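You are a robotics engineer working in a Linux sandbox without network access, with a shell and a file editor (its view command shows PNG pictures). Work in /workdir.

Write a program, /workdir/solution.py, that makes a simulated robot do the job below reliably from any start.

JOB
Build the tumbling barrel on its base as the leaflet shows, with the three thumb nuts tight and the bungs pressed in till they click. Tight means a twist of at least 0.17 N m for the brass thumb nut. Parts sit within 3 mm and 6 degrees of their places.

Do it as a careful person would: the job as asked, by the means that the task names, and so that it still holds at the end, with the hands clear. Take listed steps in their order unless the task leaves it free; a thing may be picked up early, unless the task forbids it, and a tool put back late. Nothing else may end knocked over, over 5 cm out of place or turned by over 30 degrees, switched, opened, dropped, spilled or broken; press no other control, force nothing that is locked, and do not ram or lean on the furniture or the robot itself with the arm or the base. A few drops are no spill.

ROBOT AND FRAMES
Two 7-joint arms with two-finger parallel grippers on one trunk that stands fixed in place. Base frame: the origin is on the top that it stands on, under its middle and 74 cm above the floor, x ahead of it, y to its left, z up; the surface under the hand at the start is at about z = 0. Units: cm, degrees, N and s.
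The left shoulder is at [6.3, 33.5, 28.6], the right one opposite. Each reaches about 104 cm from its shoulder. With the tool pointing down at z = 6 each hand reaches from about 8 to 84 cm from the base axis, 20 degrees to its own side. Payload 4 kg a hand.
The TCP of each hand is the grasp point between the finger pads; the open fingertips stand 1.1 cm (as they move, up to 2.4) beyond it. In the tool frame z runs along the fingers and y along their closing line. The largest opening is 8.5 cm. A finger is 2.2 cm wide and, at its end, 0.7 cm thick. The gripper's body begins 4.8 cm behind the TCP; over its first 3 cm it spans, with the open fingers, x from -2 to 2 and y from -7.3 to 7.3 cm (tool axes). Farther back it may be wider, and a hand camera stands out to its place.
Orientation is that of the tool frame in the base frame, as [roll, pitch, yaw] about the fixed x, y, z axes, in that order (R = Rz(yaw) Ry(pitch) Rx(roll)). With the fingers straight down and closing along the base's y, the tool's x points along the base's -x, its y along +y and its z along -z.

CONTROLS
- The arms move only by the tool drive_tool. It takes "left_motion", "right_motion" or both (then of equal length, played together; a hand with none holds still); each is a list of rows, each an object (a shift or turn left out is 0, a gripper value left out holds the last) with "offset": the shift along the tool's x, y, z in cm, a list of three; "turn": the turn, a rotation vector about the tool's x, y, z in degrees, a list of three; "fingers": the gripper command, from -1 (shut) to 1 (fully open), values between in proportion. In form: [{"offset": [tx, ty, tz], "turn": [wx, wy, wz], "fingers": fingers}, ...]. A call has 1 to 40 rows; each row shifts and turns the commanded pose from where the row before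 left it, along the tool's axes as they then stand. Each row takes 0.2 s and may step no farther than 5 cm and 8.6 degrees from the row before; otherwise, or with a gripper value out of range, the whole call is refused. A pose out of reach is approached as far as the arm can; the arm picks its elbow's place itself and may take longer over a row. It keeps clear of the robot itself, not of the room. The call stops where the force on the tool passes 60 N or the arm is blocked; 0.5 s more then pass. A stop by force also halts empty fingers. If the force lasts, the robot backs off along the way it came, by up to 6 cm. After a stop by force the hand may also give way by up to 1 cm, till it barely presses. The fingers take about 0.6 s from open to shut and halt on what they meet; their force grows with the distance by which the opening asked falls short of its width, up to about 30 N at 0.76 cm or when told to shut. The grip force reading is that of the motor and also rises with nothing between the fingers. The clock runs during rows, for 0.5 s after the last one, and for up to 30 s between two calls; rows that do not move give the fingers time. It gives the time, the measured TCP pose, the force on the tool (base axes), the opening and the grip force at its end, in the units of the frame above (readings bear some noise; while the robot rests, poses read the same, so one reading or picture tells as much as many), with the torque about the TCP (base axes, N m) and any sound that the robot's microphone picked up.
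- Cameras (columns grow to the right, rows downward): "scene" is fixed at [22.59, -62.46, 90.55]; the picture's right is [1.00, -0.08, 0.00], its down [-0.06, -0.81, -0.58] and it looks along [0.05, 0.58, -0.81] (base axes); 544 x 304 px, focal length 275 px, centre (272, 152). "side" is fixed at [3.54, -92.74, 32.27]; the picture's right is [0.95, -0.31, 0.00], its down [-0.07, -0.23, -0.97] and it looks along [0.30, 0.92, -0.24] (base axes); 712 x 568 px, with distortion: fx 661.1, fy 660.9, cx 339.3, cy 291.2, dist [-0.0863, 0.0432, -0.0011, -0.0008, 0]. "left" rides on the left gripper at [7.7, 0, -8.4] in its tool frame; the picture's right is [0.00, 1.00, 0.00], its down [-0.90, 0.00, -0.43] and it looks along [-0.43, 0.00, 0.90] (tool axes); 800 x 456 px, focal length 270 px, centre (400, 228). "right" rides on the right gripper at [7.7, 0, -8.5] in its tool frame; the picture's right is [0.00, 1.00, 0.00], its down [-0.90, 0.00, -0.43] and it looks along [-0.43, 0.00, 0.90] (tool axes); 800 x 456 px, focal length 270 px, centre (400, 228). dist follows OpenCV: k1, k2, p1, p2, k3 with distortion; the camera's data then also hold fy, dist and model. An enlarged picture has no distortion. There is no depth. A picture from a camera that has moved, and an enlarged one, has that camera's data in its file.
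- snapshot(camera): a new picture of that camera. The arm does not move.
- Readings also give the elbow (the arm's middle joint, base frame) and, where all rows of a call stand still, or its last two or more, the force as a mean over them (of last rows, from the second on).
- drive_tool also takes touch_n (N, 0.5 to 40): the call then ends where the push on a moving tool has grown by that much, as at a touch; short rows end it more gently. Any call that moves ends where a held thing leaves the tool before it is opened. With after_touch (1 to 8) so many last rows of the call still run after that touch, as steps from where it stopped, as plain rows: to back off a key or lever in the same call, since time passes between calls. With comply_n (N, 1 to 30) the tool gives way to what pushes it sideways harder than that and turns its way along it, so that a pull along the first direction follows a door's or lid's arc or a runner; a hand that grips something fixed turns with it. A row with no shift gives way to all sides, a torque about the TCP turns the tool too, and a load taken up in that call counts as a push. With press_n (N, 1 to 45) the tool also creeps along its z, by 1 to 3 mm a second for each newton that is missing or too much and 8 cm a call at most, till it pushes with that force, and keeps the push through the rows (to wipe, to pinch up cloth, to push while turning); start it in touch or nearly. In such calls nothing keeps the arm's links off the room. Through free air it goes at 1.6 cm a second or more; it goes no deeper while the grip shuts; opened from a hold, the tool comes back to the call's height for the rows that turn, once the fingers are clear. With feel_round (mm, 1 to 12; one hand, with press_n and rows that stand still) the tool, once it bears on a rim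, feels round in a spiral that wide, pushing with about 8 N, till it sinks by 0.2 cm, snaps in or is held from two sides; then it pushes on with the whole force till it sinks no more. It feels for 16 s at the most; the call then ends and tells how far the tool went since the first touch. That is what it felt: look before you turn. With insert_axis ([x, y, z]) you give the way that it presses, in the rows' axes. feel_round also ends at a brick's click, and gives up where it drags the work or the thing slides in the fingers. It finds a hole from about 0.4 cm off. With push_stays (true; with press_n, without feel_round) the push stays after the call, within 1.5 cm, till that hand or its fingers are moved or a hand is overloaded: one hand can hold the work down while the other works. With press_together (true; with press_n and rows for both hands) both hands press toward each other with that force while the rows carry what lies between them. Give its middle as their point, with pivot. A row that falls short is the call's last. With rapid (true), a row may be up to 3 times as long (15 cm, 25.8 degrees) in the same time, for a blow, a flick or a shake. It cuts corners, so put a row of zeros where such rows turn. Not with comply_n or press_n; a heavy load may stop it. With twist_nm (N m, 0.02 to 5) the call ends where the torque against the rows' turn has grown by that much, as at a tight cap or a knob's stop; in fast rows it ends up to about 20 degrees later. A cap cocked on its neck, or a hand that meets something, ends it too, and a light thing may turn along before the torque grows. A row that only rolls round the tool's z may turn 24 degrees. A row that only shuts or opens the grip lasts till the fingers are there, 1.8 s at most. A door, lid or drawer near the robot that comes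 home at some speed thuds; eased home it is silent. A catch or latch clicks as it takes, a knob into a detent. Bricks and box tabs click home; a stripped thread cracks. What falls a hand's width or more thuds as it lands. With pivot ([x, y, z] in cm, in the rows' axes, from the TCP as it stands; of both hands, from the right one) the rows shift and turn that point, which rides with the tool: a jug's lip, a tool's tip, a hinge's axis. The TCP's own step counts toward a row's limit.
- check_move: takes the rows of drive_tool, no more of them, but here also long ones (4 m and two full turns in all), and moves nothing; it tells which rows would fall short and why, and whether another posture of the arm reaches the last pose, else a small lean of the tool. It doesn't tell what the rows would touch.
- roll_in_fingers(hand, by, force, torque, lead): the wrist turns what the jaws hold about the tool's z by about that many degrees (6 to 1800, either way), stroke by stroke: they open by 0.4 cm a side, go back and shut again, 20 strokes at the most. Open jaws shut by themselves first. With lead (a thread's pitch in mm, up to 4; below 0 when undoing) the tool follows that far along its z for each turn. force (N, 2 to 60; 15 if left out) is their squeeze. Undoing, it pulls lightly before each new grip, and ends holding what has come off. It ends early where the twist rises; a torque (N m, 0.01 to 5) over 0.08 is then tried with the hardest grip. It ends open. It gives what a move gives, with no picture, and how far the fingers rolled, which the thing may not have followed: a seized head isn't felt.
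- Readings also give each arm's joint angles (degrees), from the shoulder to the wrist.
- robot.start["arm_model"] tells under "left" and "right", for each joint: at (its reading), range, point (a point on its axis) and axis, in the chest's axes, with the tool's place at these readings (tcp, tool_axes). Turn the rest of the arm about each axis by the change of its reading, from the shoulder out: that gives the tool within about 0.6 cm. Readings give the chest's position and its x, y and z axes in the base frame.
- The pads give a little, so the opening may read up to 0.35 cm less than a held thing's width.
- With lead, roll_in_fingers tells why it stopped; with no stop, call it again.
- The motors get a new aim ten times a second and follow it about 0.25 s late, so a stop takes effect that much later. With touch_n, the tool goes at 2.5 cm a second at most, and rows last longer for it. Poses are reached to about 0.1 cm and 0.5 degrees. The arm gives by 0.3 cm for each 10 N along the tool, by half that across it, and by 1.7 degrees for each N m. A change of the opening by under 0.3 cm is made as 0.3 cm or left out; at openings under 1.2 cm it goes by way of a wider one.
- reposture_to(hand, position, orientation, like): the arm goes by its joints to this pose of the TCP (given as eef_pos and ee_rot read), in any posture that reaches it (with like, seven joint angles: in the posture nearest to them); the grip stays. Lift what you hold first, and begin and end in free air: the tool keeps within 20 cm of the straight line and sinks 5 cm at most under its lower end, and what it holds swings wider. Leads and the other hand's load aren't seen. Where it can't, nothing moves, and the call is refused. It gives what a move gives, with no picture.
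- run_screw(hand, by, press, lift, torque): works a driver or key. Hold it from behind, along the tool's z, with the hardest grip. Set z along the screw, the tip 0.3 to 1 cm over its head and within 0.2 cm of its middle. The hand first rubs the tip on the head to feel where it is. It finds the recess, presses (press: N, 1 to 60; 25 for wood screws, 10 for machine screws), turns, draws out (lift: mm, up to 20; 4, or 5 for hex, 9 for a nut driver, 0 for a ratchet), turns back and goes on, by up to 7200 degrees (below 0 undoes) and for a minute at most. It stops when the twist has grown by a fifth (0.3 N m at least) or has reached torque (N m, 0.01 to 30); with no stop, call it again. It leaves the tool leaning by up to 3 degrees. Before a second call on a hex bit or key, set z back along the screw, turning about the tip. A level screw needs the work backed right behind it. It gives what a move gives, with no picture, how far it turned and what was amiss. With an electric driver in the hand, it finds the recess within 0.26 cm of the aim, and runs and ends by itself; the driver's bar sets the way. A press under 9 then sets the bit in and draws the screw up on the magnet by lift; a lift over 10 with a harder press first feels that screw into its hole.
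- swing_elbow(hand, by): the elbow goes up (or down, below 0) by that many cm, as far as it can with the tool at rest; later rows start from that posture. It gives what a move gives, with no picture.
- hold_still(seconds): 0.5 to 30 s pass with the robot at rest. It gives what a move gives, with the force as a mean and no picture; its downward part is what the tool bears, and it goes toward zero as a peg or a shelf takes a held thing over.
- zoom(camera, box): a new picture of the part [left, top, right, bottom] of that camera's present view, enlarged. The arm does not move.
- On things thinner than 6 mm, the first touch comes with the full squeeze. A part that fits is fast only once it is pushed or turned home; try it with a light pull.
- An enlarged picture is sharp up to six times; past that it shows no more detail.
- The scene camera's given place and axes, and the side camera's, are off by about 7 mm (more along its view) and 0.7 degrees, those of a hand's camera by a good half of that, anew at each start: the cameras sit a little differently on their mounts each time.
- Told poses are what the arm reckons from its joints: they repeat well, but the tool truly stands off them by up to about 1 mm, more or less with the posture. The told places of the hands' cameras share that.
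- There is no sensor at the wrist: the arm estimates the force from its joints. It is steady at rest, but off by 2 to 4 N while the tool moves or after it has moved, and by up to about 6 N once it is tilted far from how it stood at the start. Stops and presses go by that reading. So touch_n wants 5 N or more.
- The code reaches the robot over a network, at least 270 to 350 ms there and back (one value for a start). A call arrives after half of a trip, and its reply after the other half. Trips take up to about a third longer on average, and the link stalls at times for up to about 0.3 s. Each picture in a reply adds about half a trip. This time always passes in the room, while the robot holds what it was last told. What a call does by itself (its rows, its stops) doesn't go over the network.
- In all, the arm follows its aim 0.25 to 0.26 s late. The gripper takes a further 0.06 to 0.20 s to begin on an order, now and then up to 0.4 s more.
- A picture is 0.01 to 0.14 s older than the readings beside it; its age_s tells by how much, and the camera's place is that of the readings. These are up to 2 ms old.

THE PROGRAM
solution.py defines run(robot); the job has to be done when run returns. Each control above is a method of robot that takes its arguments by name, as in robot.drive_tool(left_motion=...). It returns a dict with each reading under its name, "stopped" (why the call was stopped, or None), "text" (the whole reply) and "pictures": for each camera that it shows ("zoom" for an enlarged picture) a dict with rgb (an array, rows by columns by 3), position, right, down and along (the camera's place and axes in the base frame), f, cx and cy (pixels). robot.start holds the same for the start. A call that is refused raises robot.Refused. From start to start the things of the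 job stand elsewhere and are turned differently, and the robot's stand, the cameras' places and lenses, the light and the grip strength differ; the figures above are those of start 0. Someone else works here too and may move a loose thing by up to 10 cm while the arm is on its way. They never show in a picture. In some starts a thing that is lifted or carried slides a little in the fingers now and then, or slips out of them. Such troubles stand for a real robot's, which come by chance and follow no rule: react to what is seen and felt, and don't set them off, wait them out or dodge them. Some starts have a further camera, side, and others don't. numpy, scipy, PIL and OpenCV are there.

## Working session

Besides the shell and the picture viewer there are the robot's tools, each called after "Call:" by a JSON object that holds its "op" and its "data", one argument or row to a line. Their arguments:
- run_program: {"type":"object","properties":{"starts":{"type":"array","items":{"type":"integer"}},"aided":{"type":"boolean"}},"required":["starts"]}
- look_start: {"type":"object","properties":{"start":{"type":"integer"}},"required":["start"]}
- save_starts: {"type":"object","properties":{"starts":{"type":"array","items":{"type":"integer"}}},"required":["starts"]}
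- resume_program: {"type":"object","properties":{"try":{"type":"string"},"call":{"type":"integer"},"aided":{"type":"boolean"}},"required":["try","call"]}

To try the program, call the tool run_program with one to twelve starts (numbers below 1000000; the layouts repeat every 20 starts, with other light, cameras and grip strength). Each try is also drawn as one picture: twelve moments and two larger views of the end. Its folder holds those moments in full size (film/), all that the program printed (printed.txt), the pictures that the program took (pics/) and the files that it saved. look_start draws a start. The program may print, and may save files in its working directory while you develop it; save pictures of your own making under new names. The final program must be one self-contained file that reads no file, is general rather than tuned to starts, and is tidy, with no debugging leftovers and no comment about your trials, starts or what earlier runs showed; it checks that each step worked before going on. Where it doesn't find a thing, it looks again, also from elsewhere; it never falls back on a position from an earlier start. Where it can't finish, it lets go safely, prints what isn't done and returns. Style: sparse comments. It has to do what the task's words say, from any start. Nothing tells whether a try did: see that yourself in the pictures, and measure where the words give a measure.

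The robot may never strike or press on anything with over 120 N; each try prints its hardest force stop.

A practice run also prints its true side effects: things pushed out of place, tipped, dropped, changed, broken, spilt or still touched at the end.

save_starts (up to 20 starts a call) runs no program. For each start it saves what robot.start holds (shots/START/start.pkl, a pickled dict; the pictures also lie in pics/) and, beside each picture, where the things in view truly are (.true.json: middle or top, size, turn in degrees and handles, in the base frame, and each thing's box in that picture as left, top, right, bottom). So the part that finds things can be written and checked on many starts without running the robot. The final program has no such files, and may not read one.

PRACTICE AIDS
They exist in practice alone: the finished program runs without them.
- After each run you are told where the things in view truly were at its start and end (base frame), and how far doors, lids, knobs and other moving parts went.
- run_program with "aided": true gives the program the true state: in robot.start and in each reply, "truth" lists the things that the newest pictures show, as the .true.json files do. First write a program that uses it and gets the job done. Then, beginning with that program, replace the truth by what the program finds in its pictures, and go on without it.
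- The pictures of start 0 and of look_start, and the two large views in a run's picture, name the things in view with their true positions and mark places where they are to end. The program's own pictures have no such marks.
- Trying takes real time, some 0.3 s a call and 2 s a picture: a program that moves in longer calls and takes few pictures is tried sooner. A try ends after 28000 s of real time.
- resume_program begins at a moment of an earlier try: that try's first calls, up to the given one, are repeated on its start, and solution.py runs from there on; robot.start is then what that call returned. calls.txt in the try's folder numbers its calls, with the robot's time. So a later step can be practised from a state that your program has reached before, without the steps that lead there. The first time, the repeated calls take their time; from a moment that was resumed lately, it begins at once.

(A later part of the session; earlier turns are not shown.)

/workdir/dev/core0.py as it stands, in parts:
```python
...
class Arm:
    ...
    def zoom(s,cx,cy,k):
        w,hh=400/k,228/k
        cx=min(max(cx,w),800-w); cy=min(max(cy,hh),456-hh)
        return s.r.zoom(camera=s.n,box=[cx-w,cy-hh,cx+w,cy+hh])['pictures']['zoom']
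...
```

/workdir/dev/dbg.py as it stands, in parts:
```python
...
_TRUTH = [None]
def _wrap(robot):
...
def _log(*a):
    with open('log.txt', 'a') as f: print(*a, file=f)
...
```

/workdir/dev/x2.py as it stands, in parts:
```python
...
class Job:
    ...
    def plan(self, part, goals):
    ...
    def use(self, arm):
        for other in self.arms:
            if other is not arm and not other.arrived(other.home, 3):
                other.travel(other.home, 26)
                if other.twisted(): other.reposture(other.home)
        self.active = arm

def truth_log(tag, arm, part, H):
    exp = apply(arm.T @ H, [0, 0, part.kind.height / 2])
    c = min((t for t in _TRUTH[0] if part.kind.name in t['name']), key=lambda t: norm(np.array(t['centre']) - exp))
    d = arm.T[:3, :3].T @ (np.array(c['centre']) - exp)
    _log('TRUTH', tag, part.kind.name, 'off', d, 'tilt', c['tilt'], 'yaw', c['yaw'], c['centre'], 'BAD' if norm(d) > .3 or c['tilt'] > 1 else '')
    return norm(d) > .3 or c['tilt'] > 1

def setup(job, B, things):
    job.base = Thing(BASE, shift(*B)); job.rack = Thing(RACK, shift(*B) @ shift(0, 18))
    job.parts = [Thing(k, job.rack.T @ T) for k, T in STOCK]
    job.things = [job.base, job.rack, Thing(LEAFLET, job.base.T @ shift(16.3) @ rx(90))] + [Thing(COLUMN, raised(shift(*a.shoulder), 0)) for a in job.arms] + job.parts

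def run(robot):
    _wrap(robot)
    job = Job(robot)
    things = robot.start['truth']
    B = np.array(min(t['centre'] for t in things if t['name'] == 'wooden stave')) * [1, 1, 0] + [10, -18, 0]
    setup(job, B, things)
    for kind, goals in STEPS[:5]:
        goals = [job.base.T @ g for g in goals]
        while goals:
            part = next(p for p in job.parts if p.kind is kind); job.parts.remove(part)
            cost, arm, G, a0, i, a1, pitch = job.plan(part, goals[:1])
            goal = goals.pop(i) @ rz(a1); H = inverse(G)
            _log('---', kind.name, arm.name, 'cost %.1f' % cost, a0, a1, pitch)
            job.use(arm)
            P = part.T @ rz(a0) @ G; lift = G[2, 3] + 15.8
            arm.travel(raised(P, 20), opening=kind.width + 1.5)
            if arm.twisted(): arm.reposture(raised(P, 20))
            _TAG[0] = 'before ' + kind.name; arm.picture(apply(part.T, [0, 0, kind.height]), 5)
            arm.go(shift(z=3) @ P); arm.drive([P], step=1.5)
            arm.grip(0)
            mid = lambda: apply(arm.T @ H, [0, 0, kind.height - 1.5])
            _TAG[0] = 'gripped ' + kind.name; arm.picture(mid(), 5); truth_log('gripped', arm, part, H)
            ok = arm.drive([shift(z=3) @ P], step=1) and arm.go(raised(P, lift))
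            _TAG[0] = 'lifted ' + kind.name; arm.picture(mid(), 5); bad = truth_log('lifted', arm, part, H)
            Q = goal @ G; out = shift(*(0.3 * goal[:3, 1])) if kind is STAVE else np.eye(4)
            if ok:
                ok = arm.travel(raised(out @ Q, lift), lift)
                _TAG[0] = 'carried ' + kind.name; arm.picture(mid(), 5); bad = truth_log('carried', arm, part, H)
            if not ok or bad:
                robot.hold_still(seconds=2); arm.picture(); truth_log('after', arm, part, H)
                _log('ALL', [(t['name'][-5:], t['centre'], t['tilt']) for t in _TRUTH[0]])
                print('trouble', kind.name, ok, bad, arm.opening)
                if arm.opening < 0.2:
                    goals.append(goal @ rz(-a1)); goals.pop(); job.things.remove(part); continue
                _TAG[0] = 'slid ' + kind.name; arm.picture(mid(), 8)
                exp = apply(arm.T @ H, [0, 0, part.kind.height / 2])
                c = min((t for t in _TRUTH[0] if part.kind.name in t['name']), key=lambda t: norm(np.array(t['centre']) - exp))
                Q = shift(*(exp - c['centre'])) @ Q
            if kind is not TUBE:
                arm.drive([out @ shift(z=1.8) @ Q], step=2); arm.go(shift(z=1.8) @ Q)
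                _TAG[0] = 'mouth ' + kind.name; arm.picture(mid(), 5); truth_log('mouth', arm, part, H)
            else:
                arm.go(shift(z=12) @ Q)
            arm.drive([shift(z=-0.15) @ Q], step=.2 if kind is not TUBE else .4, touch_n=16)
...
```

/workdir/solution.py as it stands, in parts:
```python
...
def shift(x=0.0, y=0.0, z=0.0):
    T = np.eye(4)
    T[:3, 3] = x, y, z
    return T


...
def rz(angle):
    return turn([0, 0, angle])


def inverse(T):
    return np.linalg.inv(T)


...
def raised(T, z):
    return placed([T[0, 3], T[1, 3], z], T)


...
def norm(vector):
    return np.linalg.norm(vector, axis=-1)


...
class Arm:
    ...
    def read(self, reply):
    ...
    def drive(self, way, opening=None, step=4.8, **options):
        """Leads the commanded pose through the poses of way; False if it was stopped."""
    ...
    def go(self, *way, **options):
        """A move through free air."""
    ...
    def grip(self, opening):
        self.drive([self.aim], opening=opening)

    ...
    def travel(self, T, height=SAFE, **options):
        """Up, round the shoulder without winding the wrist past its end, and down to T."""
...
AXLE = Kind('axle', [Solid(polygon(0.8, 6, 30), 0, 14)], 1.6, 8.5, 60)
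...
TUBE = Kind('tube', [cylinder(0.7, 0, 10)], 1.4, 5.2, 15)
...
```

Call:
{"op": "run_program", "data": {
  "starts": [43,48,50,52,53,54,55,56],
  "aided": true
}}

```text
start 43: the program ran to its end; ended at 355 s after 230 calls; force stops 0; side effects: none; picture: runs/017_start43/film.png
truly, at the start (base frame, cm): wooden stave middle [21.5, 8.0, 5.6], turned -90.0 degrees; wooden stave middle [25.5, 8.0, 5.6], turned -90.0 degrees; wooden stave middle [29.5, 8.0, 5.6], turned -90.0 degrees; wooden stave middle [33.5, 8.0, 5.6], turned -90.0 degrees; wooden stave middle [37.5, 8.0, 5.6], turned -90.0 degrees; wooden stave middle [41.5, 8.0, 5.6], turned -90.0 degrees; blue vane middle [21.5, 17.5, 5.5], turned -90.0 degrees; blue vane middle [26.0, 17.5, 5.5], turned -90.0 degrees; blue vane middle [30.5, 17.5, 5.5], turned -90.0 degrees; six-sided axle middle [39.0, 17.5, 7.6], turned -90.0 degrees; spacer tube middle [24.5, 24.4, 5.6], turned -90.0 degrees; spacer tube middle [31.5, 24.4, 5.6], turned -90.0 degrees; spacer tube middle [38.5, 24.4, 5.6], turned -90.0 degrees; green end plate middle [22.9, -33.0, 1.9], turned -98.0 degrees; brass thumb nut middle [39.6, -32.8, 0.9], turned -135.0 degrees; orange bung middle [44.7, -13.0, 1.2], turned -123.0 degrees
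truly, at the end (base frame, cm): wooden stave middle [34.4, -14.9, 5.8], turned -150.0 degrees; wooden stave middle [28.6, -14.8, 5.8], turned 150.0 degrees; wooden stave middle [29.5, 8.0, 5.6], turned -91.0 degrees; wooden stave middle [28.8, -5.1, 5.8], turned 30.0 degrees; wooden stave middle [34.4, -5.2, 5.8], turned -30.0 degrees; wooden stave middle [37.1, -10.0, 5.8], turned -90.0 degrees; blue vane middle [31.5, -13.2, 5.7], turned -90.0 degrees; blue vane middle [28.7, -8.4, 5.7], turned 150.0 degrees; blue vane middle [34.3, -8.4, 5.7], turned -150.0 degrees; six-sided axle middle [31.5, -10.0, 7.8], turned -60.0 degrees; spacer tube middle [38.8, -14.3, 5.8], turned 90.0 degrees; spacer tube middle [24.2, -14.2, 5.8], turned 150.0 degrees; spacer tube middle [31.5, -1.5, 5.8], turned -121.0 degrees; green end plate middle [22.9, -33.0, 1.9], turned -98.0 degrees; brass thumb nut middle [39.6, -32.8, 0.9], turned -135.0 degrees; orange bung middle [44.7, -13.0, 1.2], turned -123.0 degrees
trouble stave False True 0.0
trouble tube True True 1.4

start 48: the program ran to its end; ended at 344 s after 223 calls; force stops 0; side effects: none; picture: runs/017_start48/film.png
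truly, at the start (base frame, cm): wooden stave middle [21.5, 8.0, 5.6], turned -90.0 degrees; wooden stave middle [25.5, 8.0, 5.6], turned -90.0 degrees; wooden stave middle [29.5, 8.0, 5.6], turned -90.0 degrees; wooden stave middle [33.5, 8.0, 5.6], turned -90.0 degrees; wooden stave middle [37.5, 8.0, 5.6], turned -90.0 degrees; wooden stave middle [41.5, 8.0, 5.6], turned -90.0 degrees; blue vane middle [21.5, 17.5, 5.5], turned -90.0 degrees; blue vane middle [26.0, 17.5, 5.5], turned -90.0 degrees; blue vane middle [30.5, 17.5, 5.5], turned -90.0 degrees; six-sided axle middle [39.0, 17.5, 7.6], turned -90.0 degrees; spacer tube middle [24.5, 24.4, 5.6], turned -90.0 degrees; spacer tube middle [31.5, 24.4, 5.6], turned -90.0 degrees; spacer tube middle [38.5, 24.4, 5.6], turned -90.0 degrees; green end plate middle [26.8, -33.1, 1.9], turned 97.0 degrees; brass thumb nut middle [51.1, -35.2, 0.8], turned 47.0 degrees; orange bung middle [47.6, -55.5, 1.2], turned -34.0 degrees
truly, at the end (base frame, cm): wooden stave middle [34.4, -14.8, 5.8], turned -150.0 degrees; wooden stave middle [28.7, -14.8, 5.8], turned 150.0 degrees; wooden stave middle [25.9, -9.9, 5.8], turned 90.0 degrees; wooden stave middle [33.5, 8.1, 5.6], turned -90.0 degrees; wooden stave middle [34.3, -5.1, 5.8], turned -30.0 degrees; wooden stave middle [37.1, -10.0, 5.8], turned -90.0 degrees; blue vane middle [31.5, -13.2, 5.7], turned -90.0 degrees; blue vane middle [28.7, -8.4, 5.7], turned 150.0 degrees; blue vane middle [34.3, -8.4, 5.7], turned -150.0 degrees; six-sided axle middle [31.5, -10.0, 7.8], turned -60.0 degrees; spacer tube middle [38.9, -14.2, 5.8], turned 107.0 degrees; spacer tube middle [24.2, -14.2, 5.8], turned 165.0 degrees; spacer tube middle [31.5, -1.5,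 5.8], turned 15.0 degrees; green end plate middle [26.8, -33.1, 1.9], turned 97.0 degrees; brass thumb nut middle [51.1, -35.2, 0.8], turned 47.0 degrees; orange bung middle [47.6, -55.5, 1.2], turned -34.0 degrees
short stave 1.05
trouble stave False True 0.0

start 50: the program ran to its end; ended at 363 s after 232 calls; force stops 0; side effects: none; picture: runs/017_start50/film.png
truly, at the start (base frame, cm): wooden stave middle [26.5, 13.0, 5.6], turned -90.0 degrees; wooden stave middle [30.5, 13.0, 5.6], turned -90.0 degrees; wooden stave middle [34.5, 13.0, 5.6], turned -90.0 degrees; wooden stave middle [38.5, 13.0, 5.6], turned -90.0 degrees; wooden stave middle [42.5, 13.0, 5.6], turned -90.0 degrees; wooden stave middle [46.5, 13.0, 5.6], turned -90.0 degrees; blue vane middle [26.5, 22.5, 5.5], turned -90.0 degrees; blue vane middle [31.0, 22.5, 5.5], turned -90.0 degrees; blue vane middle [35.5, 22.5, 5.5], turned -90.0 degrees; six-sided axle middle [44.0, 22.5, 7.6], turned -90.0 degrees; spacer tube middle [29.5, 29.4, 5.6], turned -90.0 degrees; spacer tube middle [36.5, 29.4, 5.6], turned -90.0 degrees; spacer tube middle [43.5, 29.4, 5.6], turned -90.0 degrees; green end plate middle [30.9, -27.3, 1.9], turned -5.0 degrees; brass thumb nut middle [56.4, -32.4, 0.8], turned -137.0 degrees; orange bung middle [32.9, -54.3, 1.2], turned -130.0 degrees
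truly, at the end (base frame, cm): wooden stave middle [39.4, -9.8, 5.8], turned -150.0 degrees; wooden stave middle [33.7, -9.9, 5.8], turned 150.0 degrees; wooden stave middle [30.9, -5.0, 5.8], turned 90.0 degrees; wooden stave middle [33.8, -0.1, 5.8], turned 30.0 degrees; wooden stave middle [39.4, -0.2, 5.8], turned -30.0 degrees; wooden stave middle [42.1, -5.0, 5.8], turned -90.0 degrees; blue vane middle [36.5, -8.2, 5.7], turned -90.0 degrees; blue vane middle [33.7, -3.4, 5.7], turned -30.0 degrees; blue vane middle [39.3, -3.4, 5.7], turned 30.0 degrees; six-sided axle middle [36.5, -5.0, 7.8], turned -120.0 degrees; spacer tube middle [43.9, -9.2, 5.8], turned -45.0 degrees; spacer tube middle [29.2, -9.3, 5.8], turned 60.0 degrees; spacer tube middle [36.5, 3.5, 5.8], turned 107.0 degrees; green end plate middle [30.9, -27.3, 1.9], turned -5.0 degrees; brass thumb nut middle [56.4, -32.4, 0.8], turned -137.0 degrees; orange bung middle [32.9, -54.3, 1.2], turned -130.0 degrees

start 52: the program ran to its end; ended at 341 s after 225 calls; force stops 0; side effects: none; picture: runs/017_start52/film.png
truly, at the start (base frame, cm): wooden stave middle [26.5, 8.0, 5.6], turned -90.0 degrees; wooden stave middle [30.5, 8.0, 5.6], turned -90.0 degrees; wooden stave middle [34.5, 8.0, 5.6], turned -90.0 degrees; wooden stave middle [38.5, 8.0, 5.6], turned -90.0 degrees; wooden stave middle [42.5, 8.0, 5.6], turned -90.0 degrees; wooden stave middle [46.5, 8.0, 5.6], turned -90.0 degrees; blue vane middle [26.5, 17.5, 5.5], turned -90.0 degrees; blue vane middle [31.0, 17.5, 5.5], turned -90.0 degrees; blue vane middle [35.5, 17.5, 5.5], turned -90.0 degrees; six-sided axle middle [44.0, 17.5, 7.6], turned -90.0 degrees; spacer tube middle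 [29.5, 24.4, 5.6], turned -90.0 degrees; spacer tube middle [36.5, 24.4, 5.6], turned -90.0 degrees; spacer tube middle [43.5, 24.4, 5.6], turned -90.0 degrees; green end plate middle [26.1, -37.1, 1.9], turned 79.0 degrees; brass thumb nut middle [20.1, -13.3, 0.8], turned 63.0 degrees; orange bung middle [47.2, -34.3, 1.6], turned -156.0 degrees
truly, at the end (base frame, cm): wooden stave middle [39.2, -14.9, 5.8], turned -150.0 degrees; wooden stave middle [33.7, -14.9, 5.8], turned 150.0 degrees; wooden stave middle [30.9, -10.0, 5.8], turned 90.0 degrees; wooden stave middle [33.7, -5.2, 5.8], turned 30.0 degrees; wooden stave middle [42.5, 8.0, 5.6], turned -90.0 degrees; wooden stave middle [42.1, -10.0, 5.8], turned -90.0 degrees; blue vane middle [36.5, -13.2, 5.7], turned -90.0 degrees; blue vane middle [33.7, -8.4, 5.7], turned 150.0 degrees; blue vane middle [39.3, -8.4, 5.7], turned -150.0 degrees; six-sided axle middle [36.5, -10.0, 7.8], turned -180.0 degrees; spacer tube middle [43.9, -14.3, 5.8], turned -120.0 degrees; spacer tube middle [29.1, -14.3, 5.8], turned -45.0 degrees; spacer tube middle [36.5, -1.6, 5.8], turned -60.0 degrees; green end plate middle [26.1, -37.1, 1.9], turned 79.0 degrees; brass thumb nut middle [20.1, -13.3, 0.8], turned 63.0 degrees; orange bung middle [47.2, -34.3, 1.6], turned -156.0 degrees
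trouble stave False True 0.0
short stave 0.63
short stave 1.06
short stave 1.23

start 53: the program ran to its end; ended at 372 s after 234 calls; force stops 0; side effects: none; picture: runs/017_start53/film.png
truly, at the start (base frame, cm): wooden stave middle [26.5, 28.0, 5.6], turned -90.0 degrees; wooden stave middle [30.5, 28.0, 5.6], turned -90.0 degrees; wooden stave middle [34.5, 28.0, 5.6], turned -90.0 degrees; wooden stave middle [38.5, 28.0, 5.6], turned -90.0 degrees; wooden stave middle [42.5, 28.0, 5.6], turned -90.0 degrees; wooden stave middle [46.5, 28.0, 5.6], turned -90.0 degrees; blue vane middle [26.5, 37.5, 5.5], turned -90.0 degrees; blue vane middle [31.0, 37.5, 5.5], turned -90.0 degrees; blue vane middle [35.5, 37.5, 5.5], turned -90.0 degrees; six-sided axle middle [44.0, 37.5, 7.6], turned -90.0 degrees; spacer tube middle [29.5, 44.4, 5.6], turned -90.0 degrees; spacer tube middle [36.5, 44.4, 5.6], turned -90.0 degrees; spacer tube middle [43.5, 44.4, 5.6], turned -90.0 degrees; green end plate middle [16.7, -14.8, 1.9], turned -78.0 degrees; brass thumb nut middle [49.5, 18.8, 0.8], turned 78.0 degrees; orange bung middle [38.1, -18.0, 1.2], turned -27.0 degrees
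truly, at the end (base frame, cm): wooden stave middle [39.3, 5.2, 5.8], turned -150.0 degrees; wooden stave middle [33.7, 27.9, 2.6], turned -52.0 degrees; wooden stave middle [30.9, 10.0, 5.8], turned 90.0 degrees; wooden stave middle [33.7, 14.9, 5.8], turned 30.0 degrees; wooden stave middle [39.3, 14.8, 5.8], turned -30.0 degrees; wooden stave middle [42.1, 9.9, 5.8], turned -90.0 degrees; blue vane middle [36.5, 6.8, 5.7], turned 90.0 degrees; blue vane middle [33.7, 11.6, 5.7], turned 150.0 degrees; blue vane middle [39.3, 11.6, 5.7], turned -150.0 degrees; six-sided axle middle [36.5, 10.0, 7.8], turned -60.0 degrees; spacer tube middle [43.9, 5.7, 5.8], turned -120.0 degrees; spacer tube middle [29.1, 5.8, 5.8], turned -15.0 degrees; spacer tube middle [36.5, 18.5, 5.8], turned -120.0 degrees; green end plate middle [16.7, -14.8, 1.9], turned -78.0 degrees; brass thumb nut middle [49.5, 18.8, 0.8], turned 78.0 degrees; orange bung middle [38.1, -18.0, 1.2], turned -27.0 degrees
trouble stave True True 0.8
trouble stave True True 0.8
trouble stave False True 0.0

start 54: the program ran to its end; ended at 374 s after 234 calls; force stops 0; side effects: none; picture: runs/017_start54/film.png
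truly, at the start (base frame, cm): wooden stave middle [26.5, -2.0, 5.6], turned -90.0 degrees; wooden stave middle [30.5, -2.0, 5.6], turned -90.0 degrees; wooden stave middle [34.5, -2.0, 5.6], turned -90.0 degrees; wooden stave middle [38.5, -2.0, 5.6], turned -90.0 degrees; wooden stave middle [42.5, -2.0, 5.6], turned -90.0 degrees; wooden stave middle [46.5, -2.0, 5.6], turned -90.0 degrees; blue vane middle [26.5, 7.5, 5.5], turned -90.0 degrees; blue vane middle [31.0, 7.5, 5.5], turned -90.0 degrees; blue vane middle [35.5, 7.5, 5.5], turned -90.0 degrees; six-sided axle middle [44.0, 7.5, 7.6], turned -90.0 degrees; spacer tube middle [29.5, 14.4, 5.6], turned -90.0 degrees; spacer tube middle [36.5, 14.4, 5.6], turned -90.0 degrees; spacer tube middle [43.5, 14.4, 5.6], turned -90.0 degrees; green end plate middle [23.9, -49.6, 1.9], turned 12.0 degrees; brass thumb nut middle [57.4, -49.0, 0.8], turned -104.0 degrees; orange bung middle [22.4, -21.7, 1.2], turned -71.0 degrees
truly, at the end (base frame, cm): wooden stave middle [39.4, -24.9, 5.8], turned -150.0 degrees; wooden stave middle [33.6, -24.8, 5.8], turned 150.0 degrees; wooden stave middle [30.9, -20.0, 5.8], turned 90.0 degrees; wooden stave middle [33.6, -15.2, 5.8], turned 30.0 degrees; wooden stave middle [39.3, -15.1, 5.8], turned -30.0 degrees; wooden stave middle [42.1, -20.0, 5.8], turned -90.0 degrees; blue vane middle [36.5, -23.2, 5.7], turned -90.0 degrees; blue vane middle [33.7, -18.4, 5.7], turned 150.0 degrees; blue vane middle [39.3, -18.4, 5.7], turned -150.0 degrees; six-sided axle middle [36.5, -20.0, 7.8], turned 0.0 degrees; spacer tube middle [43.8, -24.2, 5.8], turned -105.0 degrees; spacer tube middle [29.2, -24.2, 5.8], turned 165.0 degrees; spacer tube middle [36.5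, -11.5, 5.8], turned -120.0 degrees; green end plate middle [23.9, -49.6, 1.9], turned 12.0 degrees; brass thumb nut middle [57.4, -49.0, 0.8], turned -104.0 degrees; orange bung middle [22.4, -21.7, 1.2], turned -71.0 degrees

start 55: the program ran to its end; ended at 361 s after 232 calls; force stops 0; side effects: none; picture: runs/017_start55/film.png
truly, at the start (base frame, cm): wooden stave middle [26.5, 8.0, 5.6], turned -90.0 degrees; wooden stave middle [30.5, 8.0, 5.6], turned -90.0 degrees; wooden stave middle [34.5, 8.0, 5.6], turned -90.0 degrees; wooden stave middle [38.5, 8.0, 5.6], turned -90.0 degrees; wooden stave middle [42.5, 8.0, 5.6], turned -90.0 degrees; wooden stave middle [46.5, 8.0, 5.6], turned -90.0 degrees; blue vane middle [26.5, 17.5, 5.5], turned -90.0 degrees; blue vane middle [31.0, 17.5, 5.5], turned -90.0 degrees; blue vane middle [35.5, 17.5, 5.5], turned -90.0 degrees; six-sided axle middle [44.0, 17.5, 7.6], turned -90.0 degrees; spacer tube middle [29.5, 24.4, 5.6], turned -90.0 degrees; spacer tube middle [36.5, 24.4, 5.6], turned -90.0 degrees; spacer tube middle [43.5, 24.4, 5.6], turned -90.0 degrees; green end plate middle [30.1, -32.3, 1.9], turned -89.0 degrees; brass thumb nut middle [27.2, -49.3, 0.8], turned -21.0 degrees; orange bung middle [50.3, -48.7, 1.5], turned 80.0 degrees
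truly, at the end (base frame, cm): wooden stave middle [39.4, -14.8, 5.8], turned -150.0 degrees; wooden stave middle [33.7, -14.8, 5.8], turned 150.0 degrees; wooden stave middle [30.9, -10.0, 5.8], turned 90.0 degrees; wooden stave middle [33.8, -5.1, 5.8], turned 30.0 degrees; wooden stave middle [39.4, -5.2, 5.8], turned -30.0 degrees; wooden stave middle [42.1, -10.0, 5.8], turned -90.0 degrees; blue vane middle [36.5, -13.2, 5.7], turned -90.0 degrees; blue vane middle [33.7, -8.4, 5.7], turned 150.0 degrees; blue vane middle [39.3, -8.4, 5.7], turned -150.0 degrees; six-sided axle middle [36.5, -10.0, 7.8], turned 180.0 degrees; spacer tube middle [43.9, -14.2, 5.8], turned -120.0 degrees; spacer tube middle [29.2, -14.2, 5.8], turned -45.0 degrees; spacer tube middle [36.5, -1.5, 5.8], turned -45.0 degrees; green end plate middle [30.1, -32.3, 1.9], turned -89.0 degrees; brass thumb nut middle [27.2, -49.3, 0.8], turned -21.0 degrees; orange bung middle [50.3, -48.7, 1.5], turned 80.0 degrees

start 56: the program ran to its end; ended at 383 s after 237 calls; force stops 0; side effects: none; picture: runs/017_start56/film.png
truly, at the start (base frame, cm): wooden stave middle [16.5, 8.0, 5.6], turned -90.0 degrees; wooden stave middle [20.5, 8.0, 5.6], turned -90.0 degrees; wooden stave middle [24.5, 8.0, 5.6], turned -90.0 degrees; wooden stave middle [28.5, 8.0, 5.6], turned -90.0 degrees; wooden stave middle [32.5, 8.0, 5.6], turned -90.0 degrees; wooden stave middle [36.5, 8.0, 5.6], turned -90.0 degrees; blue vane middle [16.5, 17.5, 5.5], turned -90.0 degrees; blue vane middle [21.0, 17.5, 5.5], turned -90.0 degrees; blue vane middle [25.5, 17.5, 5.5], turned -90.0 degrees; six-sided axle middle [34.0, 17.5, 7.6], turned -90.0 degrees; spacer tube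 middle [19.5, 24.4, 5.6], turned -90.0 degrees; spacer tube middle [26.5, 24.4, 5.6], turned -90.0 degrees; spacer tube middle [33.5, 24.4, 5.6], turned -90.0 degrees; green end plate middle [21.6, -31.3, 1.9], turned -90.0 degrees; brass thumb nut middle [14.2, -51.1, 0.8], turned 116.0 degrees; orange bung middle [39.7, -20.3, 1.2], turned 79.0 degrees
truly, at the end (base frame, cm): wooden stave middle [29.3, -14.8, 5.8], turned -150.0 degrees; wooden stave middle [23.7, -14.9, 5.8], turned 150.0 degrees; wooden stave middle [20.9, -10.0, 5.8], turned 90.0 degrees; wooden stave middle [23.7, -5.1, 5.8], turned 30.0 degrees; wooden stave middle [29.4, -5.2, 5.8], turned -30.0 degrees; wooden stave middle [32.1, -10.0, 5.8], turned -90.0 degrees; blue vane middle [26.5, -13.2, 5.7], turned -90.0 degrees; blue vane middle [23.7, -8.4, 5.7], turned 150.0 degrees; blue vane middle [29.2, -8.4, 5.7], turned -150.0 degrees; six-sided axle middle [26.5, -10.0, 7.8], turned 0.0 degrees; spacer tube middle [33.9, -14.3, 5.8], turned -120.0 degrees; spacer tube middle [19.1, -14.2, 5.8], turned 150.0 degrees; spacer tube middle [26.5, -1.5, 5.8], turned 120.0 degrees; green end plate middle [21.6, -31.3, 1.9], turned -90.0 degrees; brass thumb nut middle [14.2, -51.1, 0.8], turned 116.0 degrees; orange bung middle [39.7, -20.3, 1.2], turned 79.0 degrees
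```

```bash
cd /workdir; for s in 43 48 50 52 53 54 55 56; do echo "== $s"; grep -E "^---|BAD|SHORT" runs/017_start$s/log.txt | awk '/^---/{h=$0; k++} /BAD/{print k, h " | " $0} /SHORT/{if($2>0.3) print k, h " | " $0}' | grep -v "after\|mouth" | cut -c1-170; done; grep -B2 -A8 "SHORT 1.23\|SHORT 1.06" runs/017_start52/log.txt | grep -E "touch|TRUTH|---" | cut -c1-200
```

```text
== 43
8 --- stave right cost 4.5 0 0 0 | TRUTH lifted stave off [-0.05 -0.02  2.95] tilt 0 yaw -91.0 [29.5, 8.0, 5.6] BAD
11 --- tube right cost 1.5 120 0 0 | TRUTH lifted tube off [-0.03 -0.03  0.52] tilt 0 yaw -90.0 [38.5, 24.3, 20.2] BAD
11 --- tube right cost 1.5 120 0 0 | TRUTH carried tube off [-0.07 -0.04  0.5 ] tilt 0 yaw -121.0 [31.5, -1.5, 20.4] BAD
== 48
6 --- stave right cost 2.7 0 0 0 | SHORT 1.05 stave
7 --- stave right cost 5.1 0 0 0 | TRUTH lifted stave off [-0.17 -0.01  3.01] tilt 0 yaw -90.0 [33.5, 8.1, 5.6] BAD
== 50
== 52
6 --- stave right cost 2.9 0 0 0 | TRUTH lifted stave off [-0.   -0.04  3.05] tilt 0 yaw -90.0 [42.5, 8.0, 5.6] BAD
7 --- stave right cost 4.7 0 0 0 | SHORT 0.63 stave
8 --- stave right cost 4.1 0 0 0 | SHORT 1.06 stave
9 --- stave right cost 2.3 0 0 0 | TRUTH lifted stave off [ 0.3   0.04 -0.03] tilt 0 yaw -90.0 [30.5, 8.1, 20.8] BAD
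9 --- stave right cost 2.3 0 0 0 | SHORT 1.23 stave
== 53
5 --- stave left cost 2.3 0 0 0 | TRUTH carried stave off [-0.05  0.06  0.47] tilt 1 yaw -90.0 [42.3, 10.0, 20.4] BAD
6 --- stave left cost 2.3 0 0 0 | TRUTH lifted stave off [-0.05  0.12  0.92] tilt 0 yaw -90.0 [42.4, 28.0, 20.0] BAD
6 --- stave left cost 2.3 0 0 0 | TRUTH carried stave off [-0.11 -0.01  0.8 ] tilt 0 yaw -30.0 [39.4, 15.1, 20.0] BAD
9 --- stave left cost 2.7 0 0 0 | TRUTH lifted stave off [0.   0.01 1.17] tilt 0 yaw -90.0 [30.5, 28.0, 19.5] BAD
9 --- stave left cost 2.7 0 0 0 | TRUTH carried stave off [-4.49 -2.7  14.99] tilt 0 yaw 90.0 [30.9, 10.0, 5.8] BAD
== 54
== 55
== 56
10 --- stave left cost 2.2 0 0 0 | TRUTH lifted stave off [-0.09 -0.03 -0.29] tilt 0 yaw -90.0 [16.5, 8.0, 20.9] BAD
TRUTH mouth stave off [ 0.18  0.05 -0.06] tilt 1 yaw 90.0 [30.9, -10.3, 7.6] 
  #136 201 r drive 10 {'touch_n': 16} [30.95 -9.97 12.79] [-179.8    0.1  -89.9] F [-3.3  1.2  0.3] op 0.82 q [  53   20   13  122   -7   39 -125] ["stopped in row 8 (right hand): the force on the too
--- stave right cost 2.3 0 0 0
TRUTH gripped stave off [ 0.21  0.03 -0.04] tilt 0 yaw -90.0 [30.5, 8.0, 5.6] 
TRUTH mouth stave off [ 0.23 -0.01 -0.04] tilt 1 yaw 150.0 [33.8, -15.1, 7.6] 
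  #154 229 r drive 10 {'touch_n': 16} [ 33.66 -14.94  12.96] [-180.    -0.1  -30. ] F [-1.5  2.9 -0.6] op 0.82 q [ 31  19  -2 123   1  39 -64] ["stopped in row 7 (right hand): the force on the tool ch
--- stave right cost 2.1 0 0 0
TRUTH gripped stave off [ 0.05  0.07 -0.05] tilt 0 yaw -90.0 [26.5, 8.0, 5.6] 
```

```bash
cd /workdir; python3 - <<'E'
s=open('/workdir/dev/x2.py').read()
head=s[:s.index('def run(robot):')]
open('/workdir/dev/x3.py','w').write(head+'''
def run(robot):
    _wrap(robot)
    job = Job(robot)
    things = robot.start['truth']
    B = np.array(min(t['centre'] for t in things if t['name'] == 'wooden stave')) * [1, 1, 0] + [10, -18, 0]
    setup(job, B, things)
    parts = [p for p in job.parts if p.kind in (TUBE, AXLE)][::-1]
    n = 0
    while parts and n < 25:
        part = parts[0]; kind = part.kind
        cost, arm, G, a0, i, a1, pitch = job.plan(part, [shift(-15, -8) @ part.T])
        H = inverse(G); job.use(arm)
        P = part.T @ rz(a0) @ G; lift = G[2, 3] + 15.8
        arm.travel(raised(P, 20), opening=kind.width + 1.5)
        while n < 25:
            n += 1
            _log('---', kind.name)
            arm.go(shift(z=6) @ P); arm.drive([P], step=1.5); arm.grip(0)
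            def look(tag):
                robot.zoom(camera=arm.name, box=[200, 100, 600, 400]); truth_log(tag, arm, part, H)
            ok = arm.drive([shift(z=3) @ P], step=1) and arm.go(raised(P, lift))
            look('lifted')
            if arm.opening < 0.2:
                _log('OUT lift'); arm.grip(kind.width + 1.5)
                c = min((t for t in _TRUTH[0] if kind.name in t['name']), key=lambda t: norm(np.array(t['centre'][:2]) - P[:2, 3]))
                if c['tilt'] < 5: continue
                parts.pop(0); break
            ok = arm.go(shift(-15, 0) @ raised(P, lift)) and arm.go(raised(P, lift))
            look('carried')
            if arm.opening < 0.2:
                _log('OUT carry'); parts.pop(0); break
            arm.drive([shift(z=7) @ P], step=3); arm.drive([shift(z=-.1) @ P], step=.5, touch_n=10)
            _log('SHORT %.2f' % (arm.T[2, 3] - P[2, 3]))
            arm.grip(kind.width + 1.5)
''')
E
cat dev/src/*.py dev/dbg.py dev/x3.py > solution.py
```

```text
(no output)
```

Call:
{"op": "run_program", "data": {
  "starts": [43,48,52,53],
  "aided": true
}}

```text
start 43: the program ran to its end; ended at 260 s after 183 calls; force stops 0; side effects: none; picture: runs/018_start43/film.png
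truly, at the start (base frame, cm): wooden stave middle [21.5, 8.0, 5.6], turned -90.0 degrees; wooden stave middle [25.5, 8.0, 5.6], turned -90.0 degrees; wooden stave middle [29.5, 8.0, 5.6], turned -90.0 degrees; wooden stave middle [33.5, 8.0, 5.6], turned -90.0 degrees; wooden stave middle [37.5, 8.0, 5.6], turned -90.0 degrees; wooden stave middle [41.5, 8.0, 5.6], turned -90.0 degrees; blue vane middle [21.5, 17.5, 5.5], turned -90.0 degrees; blue vane middle [26.0, 17.5, 5.5], turned -90.0 degrees; blue vane middle [30.5, 17.5, 5.5], turned -90.0 degrees; six-sided axle middle [39.0, 17.5, 7.6], turned -90.0 degrees; spacer tube middle [24.5, 24.4, 5.6], turned -90.0 degrees; spacer tube middle [31.5, 24.4, 5.6], turned -90.0 degrees; spacer tube middle [38.5, 24.4, 5.6], turned -90.0 degrees; green end plate middle [22.9, -33.0, 1.9], turned -98.0 degrees; brass thumb nut middle [39.6, -32.8, 0.9], turned -135.0 degrees; orange bung middle [44.7, -13.0, 1.2], turned -123.0 degrees
truly, at the end (base frame, cm): wooden stave middle [21.5, 8.0, 5.6], turned -90.0 degrees; wooden stave middle [25.5, 8.0, 5.6], turned -90.0 degrees; wooden stave middle [29.5, 8.0, 5.6], turned -90.0 degrees; wooden stave middle [33.5, 8.0, 5.6], turned -90.0 degrees; wooden stave middle [37.5, 8.0, 5.6], turned -90.0 degrees; wooden stave middle [41.5, 8.0, 5.6], turned -90.0 degrees; blue vane middle [21.5, 17.5, 5.5], turned -90.0 degrees; blue vane middle [26.0, 17.5, 5.5], turned -90.0 degrees; blue vane middle [30.5, 17.5, 5.5], turned -90.0 degrees; six-sided axle middle [39.0, 17.5, 7.6], turned -90.0 degrees; spacer tube middle [32.3, 22.1, 1.3], turned 68.0 degrees; spacer tube middle [31.5, 24.4, 5.6], turned -90.0 degrees; spacer tube middle [38.5, 24.4, 5.6], turned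 -90.0 degrees; green end plate middle [22.9, -33.0, 1.9], turned -98.0 degrees; brass thumb nut middle [39.6, -32.8, 0.9], turned -135.0 degrees; orange bung middle [44.7, -13.0, 1.2], turned -123.0 degrees

start 48: the program crashed; ended at 289 s after 185 calls; force stops 0; side effects: none; picture: runs/018_start48/film.png
truly, at the start (base frame, cm): wooden stave middle [21.5, 8.0, 5.6], turned -90.0 degrees; wooden stave middle [25.5, 8.0, 5.6], turned -90.0 degrees; wooden stave middle [29.5, 8.0, 5.6], turned -90.0 degrees; wooden stave middle [33.5, 8.0, 5.6], turned -90.0 degrees; wooden stave middle [37.5, 8.0, 5.6], turned -90.0 degrees; wooden stave middle [41.5, 8.0, 5.6], turned -90.0 degrees; blue vane middle [21.5, 17.5, 5.5], turned -90.0 degrees; blue vane middle [26.0, 17.5, 5.5], turned -90.0 degrees; blue vane middle [30.5, 17.5, 5.5], turned -90.0 degrees; six-sided axle middle [39.0, 17.5, 7.6], turned -90.0 degrees; spacer tube middle [24.5, 24.4, 5.6], turned -90.0 degrees; spacer tube middle [31.5, 24.4, 5.6], turned -90.0 degrees; spacer tube middle [38.5, 24.4, 5.6], turned -90.0 degrees; green end plate middle [26.8, -33.1, 1.9], turned 97.0 degrees; brass thumb nut middle [51.1, -35.2, 0.8], turned 47.0 degrees; orange bung middle [47.6, -55.5, 1.2], turned -34.0 degrees
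truly, at the end (base frame, cm): wooden stave middle [21.5, 8.0, 5.6], turned -90.0 degrees; wooden stave middle [25.5, 8.0, 5.6], turned -90.0 degrees; wooden stave middle [29.5, 8.0, 5.6], turned -90.0 degrees; wooden stave middle [33.5, 8.0, 5.6], turned -90.0 degrees; wooden stave middle [37.5, 8.0, 5.6], turned -90.0 degrees; wooden stave middle [41.5, 8.0, 5.6], turned -90.0 degrees; blue vane middle [21.5, 17.5, 5.5], turned -90.0 degrees; blue vane middle [26.0, 17.4, 5.5], turned -90.0 degrees; blue vane middle [30.5, 17.5, 5.5], turned -90.0 degrees; six-sided axle middle [39.0, 17.5, 7.6], turned -90.0 degrees; spacer tube middle [22.5, 21.6, 1.3], turned -155.0 degrees; spacer tube middle [26.6, 23.8, 2.9], turned -88.0 degrees; spacer tube middle [43.9, 24.5, 1.3], turned 55.0 degrees; green end plate middle [26.8, -33.1, 1.9], turned 97.0 degrees; brass thumb nut middle [51.1, -35.2, 0.8], turned 47.0 degrees; orange bung middle [47.6, -55.5, 1.2], turned -34.0 degrees
Traceback (most recent call last):
  File "solution.py", line 448, in run
    cost, arm, G, a0, i, a1, pitch = job.plan(part, [shift(-15, -8) @ part.T])
    ^^^^^^^^^^^^^^^^^^^^^^^^^^^^^^
ValueError: not enough values to unpack (expected 7, got 1)

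start 52: the program ran to its end; ended at 247 s after 183 calls; force stops 0; side effects: none; picture: runs/018_start52/film.png
truly, at the start (base frame, cm): wooden stave middle [26.5, 8.0, 5.6], turned -90.0 degrees; wooden stave middle [30.5, 8.0, 5.6], turned -90.0 degrees; wooden stave middle [34.5, 8.0, 5.6], turned -90.0 degrees; wooden stave middle [38.5, 8.0, 5.6], turned -90.0 degrees; wooden stave middle [42.5, 8.0, 5.6], turned -90.0 degrees; wooden stave middle [46.5, 8.0, 5.6], turned -90.0 degrees; blue vane middle [26.5, 17.5, 5.5], turned -90.0 degrees; blue vane middle [31.0, 17.5, 5.5], turned -90.0 degrees; blue vane middle [35.5, 17.5, 5.5], turned -90.0 degrees; six-sided axle middle [44.0, 17.5, 7.6], turned -90.0 degrees; spacer tube middle [29.5, 24.4, 5.6], turned -90.0 degrees; spacer tube middle [36.5, 24.4, 5.6], turned -90.0 degrees; spacer tube middle [43.5, 24.4, 5.6], turned -90.0 degrees; green end plate middle [26.1, -37.1, 1.9], turned 79.0 degrees; brass thumb nut middle [20.1, -13.3, 0.8], turned 63.0 degrees; orange bung middle [47.2, -34.3, 1.6], turned -156.0 degrees
truly, at the end (base frame, cm): wooden stave middle [26.5, 8.0, 5.6], turned -90.0 degrees; wooden stave middle [30.5, 8.0, 5.6], turned -90.0 degrees; wooden stave middle [34.5, 8.0, 5.6], turned -90.0 degrees; wooden stave middle [38.5, 8.0, 5.6], turned -90.0 degrees; wooden stave middle [42.5, 8.0, 5.6], turned -90.0 degrees; wooden stave middle [46.5, 8.0, 5.6], turned -90.0 degrees; blue vane middle [26.5, 17.5, 5.5], turned -90.0 degrees; blue vane middle [31.0, 17.5, 5.5], turned -90.0 degrees; blue vane middle [35.5, 17.5, 5.5], turned -90.0 degrees; six-sided axle middle [44.0, 17.5, 7.6], turned -90.0 degrees; spacer tube middle [35.7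, 36.9, 0.7], turned -114.0 degrees; spacer tube middle [36.5, 24.4, 5.6], turned -90.0 degrees; spacer tube middle [43.5, 24.4, 5.6], turned -90.0 degrees; green end plate middle [26.1, -37.1, 1.9], turned 79.0 degrees; brass thumb nut middle [20.1, -13.3, 0.8], turned 63.0 degrees; orange bung middle [47.2, -34.3, 1.6], turned -156.0 degrees

start 53: the program crashed; ended at 0 s after 0 calls; force stops 0; side effects: none; picture: runs/018_start53/film.png
truly, at the start (base frame, cm): wooden stave middle [26.5, 28.0, 5.6], turned -90.0 degrees; wooden stave middle [30.5, 28.0, 5.6], turned -90.0 degrees; wooden stave middle [34.5, 28.0, 5.6], turned -90.0 degrees; wooden stave middle [38.5, 28.0, 5.6], turned -90.0 degrees; wooden stave middle [42.5, 28.0, 5.6], turned -90.0 degrees; wooden stave middle [46.5, 28.0, 5.6], turned -90.0 degrees; blue vane middle [26.5, 37.5, 5.5], turned -90.0 degrees; blue vane middle [31.0, 37.5, 5.5], turned -90.0 degrees; blue vane middle [35.5, 37.5, 5.5], turned -90.0 degrees; six-sided axle middle [44.0, 37.5, 7.6], turned -90.0 degrees; spacer tube middle [29.5, 44.4, 5.6], turned -90.0 degrees; spacer tube middle [36.5, 44.4, 5.6], turned -90.0 degrees; spacer tube middle [43.5, 44.4, 5.6], turned -90.0 degrees; green end plate middle [16.7, -14.8, 1.9], turned -78.0 degrees; brass thumb nut middle [49.5, 18.8, 0.8], turned 78.0 degrees; orange bung middle [38.1, -18.0, 1.2], turned -27.0 degrees
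truly, at the end (base frame, cm): wooden stave middle [26.5, 28.0, 5.6], turned -90.0 degrees; wooden stave middle [30.5, 28.0, 5.6], turned -90.0 degrees; wooden stave middle [34.5, 28.0, 5.6], turned -90.0 degrees; wooden stave middle [38.5, 28.0, 5.6], turned -90.0 degrees; wooden stave middle [42.5, 28.0, 5.6], turned -90.0 degrees; wooden stave middle [46.5, 28.0, 5.6], turned -90.0 degrees; blue vane middle [26.5, 37.5, 5.5], turned -90.0 degrees; blue vane middle [31.0, 37.5, 5.5], turned -90.0 degrees; blue vane middle [35.5, 37.5, 5.5], turned -90.0 degrees; six-sided axle middle [44.0, 37.5, 7.6], turned -90.0 degrees; spacer tube middle [29.5, 44.4, 5.6], turned -90.0 degrees; spacer tube middle [36.5, 44.4, 5.6], turned -90.0 degrees; spacer tube middle [43.5, 44.4, 5.6], turned -90.0 degrees; green end plate middle [16.7, -14.8, 1.9], turned -78.0 degrees; brass thumb nut middle [49.5, 18.8, 0.8], turned 78.0 degrees; orange bung middle [38.1, -18.0, 1.2], turned -27.0 degrees
Traceback (most recent call last):
  File "solution.py", line 448, in run
    cost, arm, G, a0, i, a1, pitch = job.plan(part, [shift(-15, -8) @ part.T])
    ^^^^^^^^^^^^^^^^^^^^^^^^^^^^^^
ValueError: not enough values to unpack (expected 7, got 1)
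```

```bash
cd /workdir; for s in 43 48 52 53; do echo "== $s" $(grep -c "^---" runs/018_start$s/log.txt); grep -E "^---|BAD|OUT" runs/018_start$s/log.txt | awk '/^---/{h=$0; k++} /BAD|OUT/{print k, h " | " $0}' | cut -c1-110; done
```

```text
== 43 25
2 --- tube | TRUTH lifted tube off [ 3.51  5.92 15.28] tilt 0 yaw -90.0 [31.5, 24.4, 5.6] BAD
2 --- tube | OUT lift
3 --- tube | TRUTH lifted tube off [ 3.51  5.94 15.22] tilt 0 yaw -90.0 [31.5, 24.4, 5.6] BAD
3 --- tube | OUT lift
4 --- tube | TRUTH lifted tube off [ 3.44  5.91 15.33] tilt 0 yaw -90.0 [31.5, 24.4, 5.6] BAD
4 --- tube | OUT lift
5 --- tube | TRUTH lifted tube off [ 3.45  5.83 15.13] tilt 0 yaw -90.0 [31.5, 24.4, 5.6] BAD
5 --- tube | OUT lift
6 --- tube | TRUTH lifted tube off [ 3.41  5.81 15.27] tilt 0 yaw -90.0 [31.5, 24.4, 5.6] BAD
6 --- tube | OUT lift
7 --- tube | TRUTH lifted tube off [ 3.45  5.87 15.32] tilt 0 yaw -90.0 [31.5, 24.4, 5.6] BAD
7 --- tube | OUT lift
8 --- tube | TRUTH lifted tube off [ 3.46  5.94 15.19] tilt 0 yaw -90.0 [31.5, 24.4, 5.6] BAD
8 --- tube | OUT lift
9 --- tube | TRUTH lifted tube off [ 3.47  5.87 15.35] tilt 0 yaw -90.0 [31.5, 24.4, 5.6] BAD
9 --- tube | OUT lift
10 --- tube | TRUTH lifted tube off [ 3.53  5.87 15.3 ] tilt 0 yaw -90.0 [31.5, 24.4, 5.6] BAD
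10 --- tube | OUT lift
11 --- tube | TRUTH lifted tube off [ 3.51  5.87 15.17] tilt 0 yaw -90.0 [31.5, 24.4, 5.6] BAD
11 --- tube | OUT lift
12 --- tube | TRUTH lifted tube off [ 3.41  5.89 15.36] tilt 0 yaw -90.0 [31.5, 24.4, 5.6] BAD
12 --- tube | OUT lift
13 --- tube | TRUTH lifted tube off [ 3.39  6.04 15.17] tilt 0 yaw -90.0 [31.5, 24.4, 5.6] BAD
13 --- tube | OUT lift
14 --- tube | TRUTH lifted tube off [ 3.37  6.1  15.2 ] tilt 0 yaw -90.0 [31.5, 24.4, 5.6] BAD
14 --- tube | OUT lift
15 --- tube | TRUTH lifted tube off [ 3.42  6.12 15.2 ] tilt 0 yaw -90.0 [31.5, 24.4, 5.6] BAD
15 --- tube | OUT lift
16 --- tube | TRUTH lifted tube off [ 3.41  6.03 15.22] tilt 0 yaw -90.0 [31.5, 24.4, 5.6] BAD
16 --- tube | OUT lift
17 --- tube | TRUTH lifted tube off [ 3.46  6.   15.22] tilt 0 yaw -90.0 [31.5, 24.4, 5.6] BAD
17 --- tube | OUT lift
18 --- tube | TRUTH lifted tube off [ 3.45  6.04 15.22] tilt 0 yaw -90.0 [31.5, 24.4, 5.6] BAD
18 --- tube | OUT lift
19 --- tube | TRUTH lifted tube off [ 3.4   6.03 15.19] tilt 0 yaw -90.0 [31.5, 24.4, 5.6] BAD
19 --- tube | OUT lift
20 --- tube | TRUTH lifted tube off [ 3.48  6.02 15.29] tilt 0 yaw -90.0 [31.5, 24.4, 5.6] BAD
20 --- tube | OUT lift
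21 --- tube | TRUTH lifted tube off [ 3.5   6.08 15.26] tilt 0 yaw -90.0 [31.5, 24.4, 5.6] BAD
21 --- tube | OUT lift
22 --- tube | TRUTH lifted tube off [ 3.48  6.09 15.26] tilt 0 yaw -90.0 [31.5, 24.4, 5.6] BAD
22 --- tube | OUT lift
23 --- tube | TRUTH lifted tube off [ 3.46  6.06 15.26] tilt 0 yaw -90.0 [31.5, 24.4, 5.6] BAD
23 --- tube | OUT lift
24 --- tube | TRUTH lifted tube off [ 3.46  6.04 15.12] tilt 0 yaw -90.0 [31.5, 24.4, 5.6] BAD
24 --- tube | OUT lift
25 --- tube | TRUTH lifted tube off [ 3.43  6.   15.41] tilt 0 yaw -90.0 [31.5, 24.4, 5.6] BAD
25 --- tube | OUT lift
== 48 16
2 --- tube | TRUTH lifted tube off [ 3.54  6.12 15.26] tilt 0 yaw -89.0 [31.5, 24.4, 5.6] BAD
2 --- tube | OUT lift
4 --- tube | TRUTH lifted tube off [-3.51  6.09 15.24] tilt 0 yaw -90.0 [38.5, 24.4, 5.6] BAD
4 --- tube | OUT lift
6 --- tube | TRUTH lifted tube off [0.09 0.07 2.42] tilt 0 yaw -75.0 [38.5, 24.5, 18.5] BAD
6 --- tube | TRUTH carried tube off [0.02 0.07 2.32] tilt 0 yaw -75.0 [38.6, 24.4, 18.5] BAD
16 --- tube | TRUTH lifted tube off [-2.56  4.73 19.49] tilt 90 yaw 55.0 [43.9, 24.5, 1.3] BAD
16 --- tube | OUT lift
== 52 25
2 --- tube | TRUTH lifted tube off [ 3.56  6.13 15.18] tilt 0 yaw -90.0 [36.5, 24.4, 5.6] BAD
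2 --- tube | OUT lift
3 --- tube | TRUTH lifted tube off [ 3.59  6.11 15.21] tilt 0 yaw -90.0 [36.5, 24.4, 5.6] BAD
3 --- tube | OUT lift
4 --- tube | TRUTH lifted tube off [ 3.57  6.13 15.16] tilt 0 yaw -90.0 [36.5, 24.4, 5.6] BAD
4 --- tube | OUT lift
5 --- tube | TRUTH lifted tube off [ 3.61  6.11 15.24] tilt 0 yaw -90.0 [36.5, 24.4, 5.6] BAD
5 --- tube | OUT lift
6 --- tube | TRUTH lifted tube off [ 3.6   6.14 15.27] tilt 0 yaw -90.0 [36.5, 24.4, 5.6] BAD
6 --- tube | OUT lift
7 --- tube | TRUTH lifted tube off [ 3.61  6.11 15.29] tilt 0 yaw -90.0 [36.5, 24.4, 5.6] BAD
7 --- tube | OUT lift
8 --- tube | TRUTH lifted tube off [ 3.6   6.14 15.28] tilt 0 yaw -90.0 [36.5, 24.4, 5.6] BAD
8 --- tube | OUT lift
9 --- tube | TRUTH lifted tube off [ 3.6   6.07 15.29] tilt 0 yaw -90.0 [36.5, 24.4, 5.6] BAD
9 --- tube | OUT lift
10 --- tube | TRUTH lifted tube off [ 3.37  5.96 15.12] tilt 0 yaw -90.0 [36.5, 24.4, 5.6] BAD
10 --- tube | OUT lift
11 --- tube | TRUTH lifted tube off [ 3.38  5.97 15.16] tilt 0 yaw -90.0 [36.5, 24.4, 5.6] BAD
11 --- tube | OUT lift
12 --- tube | TRUTH lifted tube off [ 3.43  5.99 15.16] tilt 0 yaw -90.0 [36.5, 24.4, 5.6] BAD
12 --- tube | OUT lift
13 --- tube | TRUTH lifted tube off [ 3.39  5.95 15.2 ] tilt 0 yaw -90.0 [36.5, 24.4, 5.6] BAD
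13 --- tube | OUT lift
14 --- tube | TRUTH lifted tube off [ 3.39  5.98 15.18] tilt 0 yaw -90.0 [36.5, 24.4, 5.6] BAD
14 --- tube | OUT lift
15 --- tube | TRUTH lifted tube off [ 3.41  5.97 15.18] tilt 0 yaw -90.0 [36.5, 24.4, 5.6] BAD
15 --- tube | OUT lift
16 --- tube | TRUTH lifted tube off [ 3.46  6.03 15.18] tilt 0 yaw -90.0 [36.5, 24.4, 5.6] BAD
16 --- tube | OUT lift
17 --- tube | TRUTH lifted tube off [ 3.54  6.09 15.19] tilt 0 yaw -90.0 [36.5, 24.4, 5.6] BAD
17 --- tube | OUT lift
18 --- tube | TRUTH lifted tube off [ 3.53  6.11 15.26] tilt 0 yaw -90.0 [36.5, 24.4, 5.6] BAD
18 --- tube | OUT lift
19 --- tube | TRUTH lifted tube off [ 3.54  6.1  15.2 ] tilt 0 yaw -90.0 [36.5, 24.4, 5.6] BAD
19 --- tube | OUT lift
20 --- tube | TRUTH lifted tube off [ 3.53  6.05 15.24] tilt 0 yaw -90.0 [36.5, 24.4, 5.6] BAD
20 --- tube | OUT lift
21 --- tube | TRUTH lifted tube off [ 3.54  6.05 15.22] tilt 0 yaw -90.0 [36.5, 24.4, 5.6] BAD
21 --- tube | OUT lift
22 --- tube | TRUTH lifted tube off [ 3.52  6.05 15.21] tilt 0 yaw -90.0 [36.5, 24.4, 5.6] BAD
22 --- tube | OUT lift
23 --- tube | TRUTH lifted tube off [ 3.54  6.07 15.1 ] tilt 0 yaw -90.0 [36.5, 24.4, 5.6] BAD
23 --- tube | OUT lift
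24 --- tube | TRUTH lifted tube off [ 3.57  6.09 15.19] tilt 0 yaw -90.0 [36.5, 24.4, 5.6] BAD
24 --- tube | OUT lift
25 --- tube | TRUTH lifted tube off [ 3.61  6.12 15.21] tilt 0 yaw -90.0 [36.5, 24.4, 5.6] BAD
25 --- tube | OUT lift
== 53grep: runs/018_start53/log.txt: No such file or directory
grep: runs/018_start53/log.txt: No such file or directory
```

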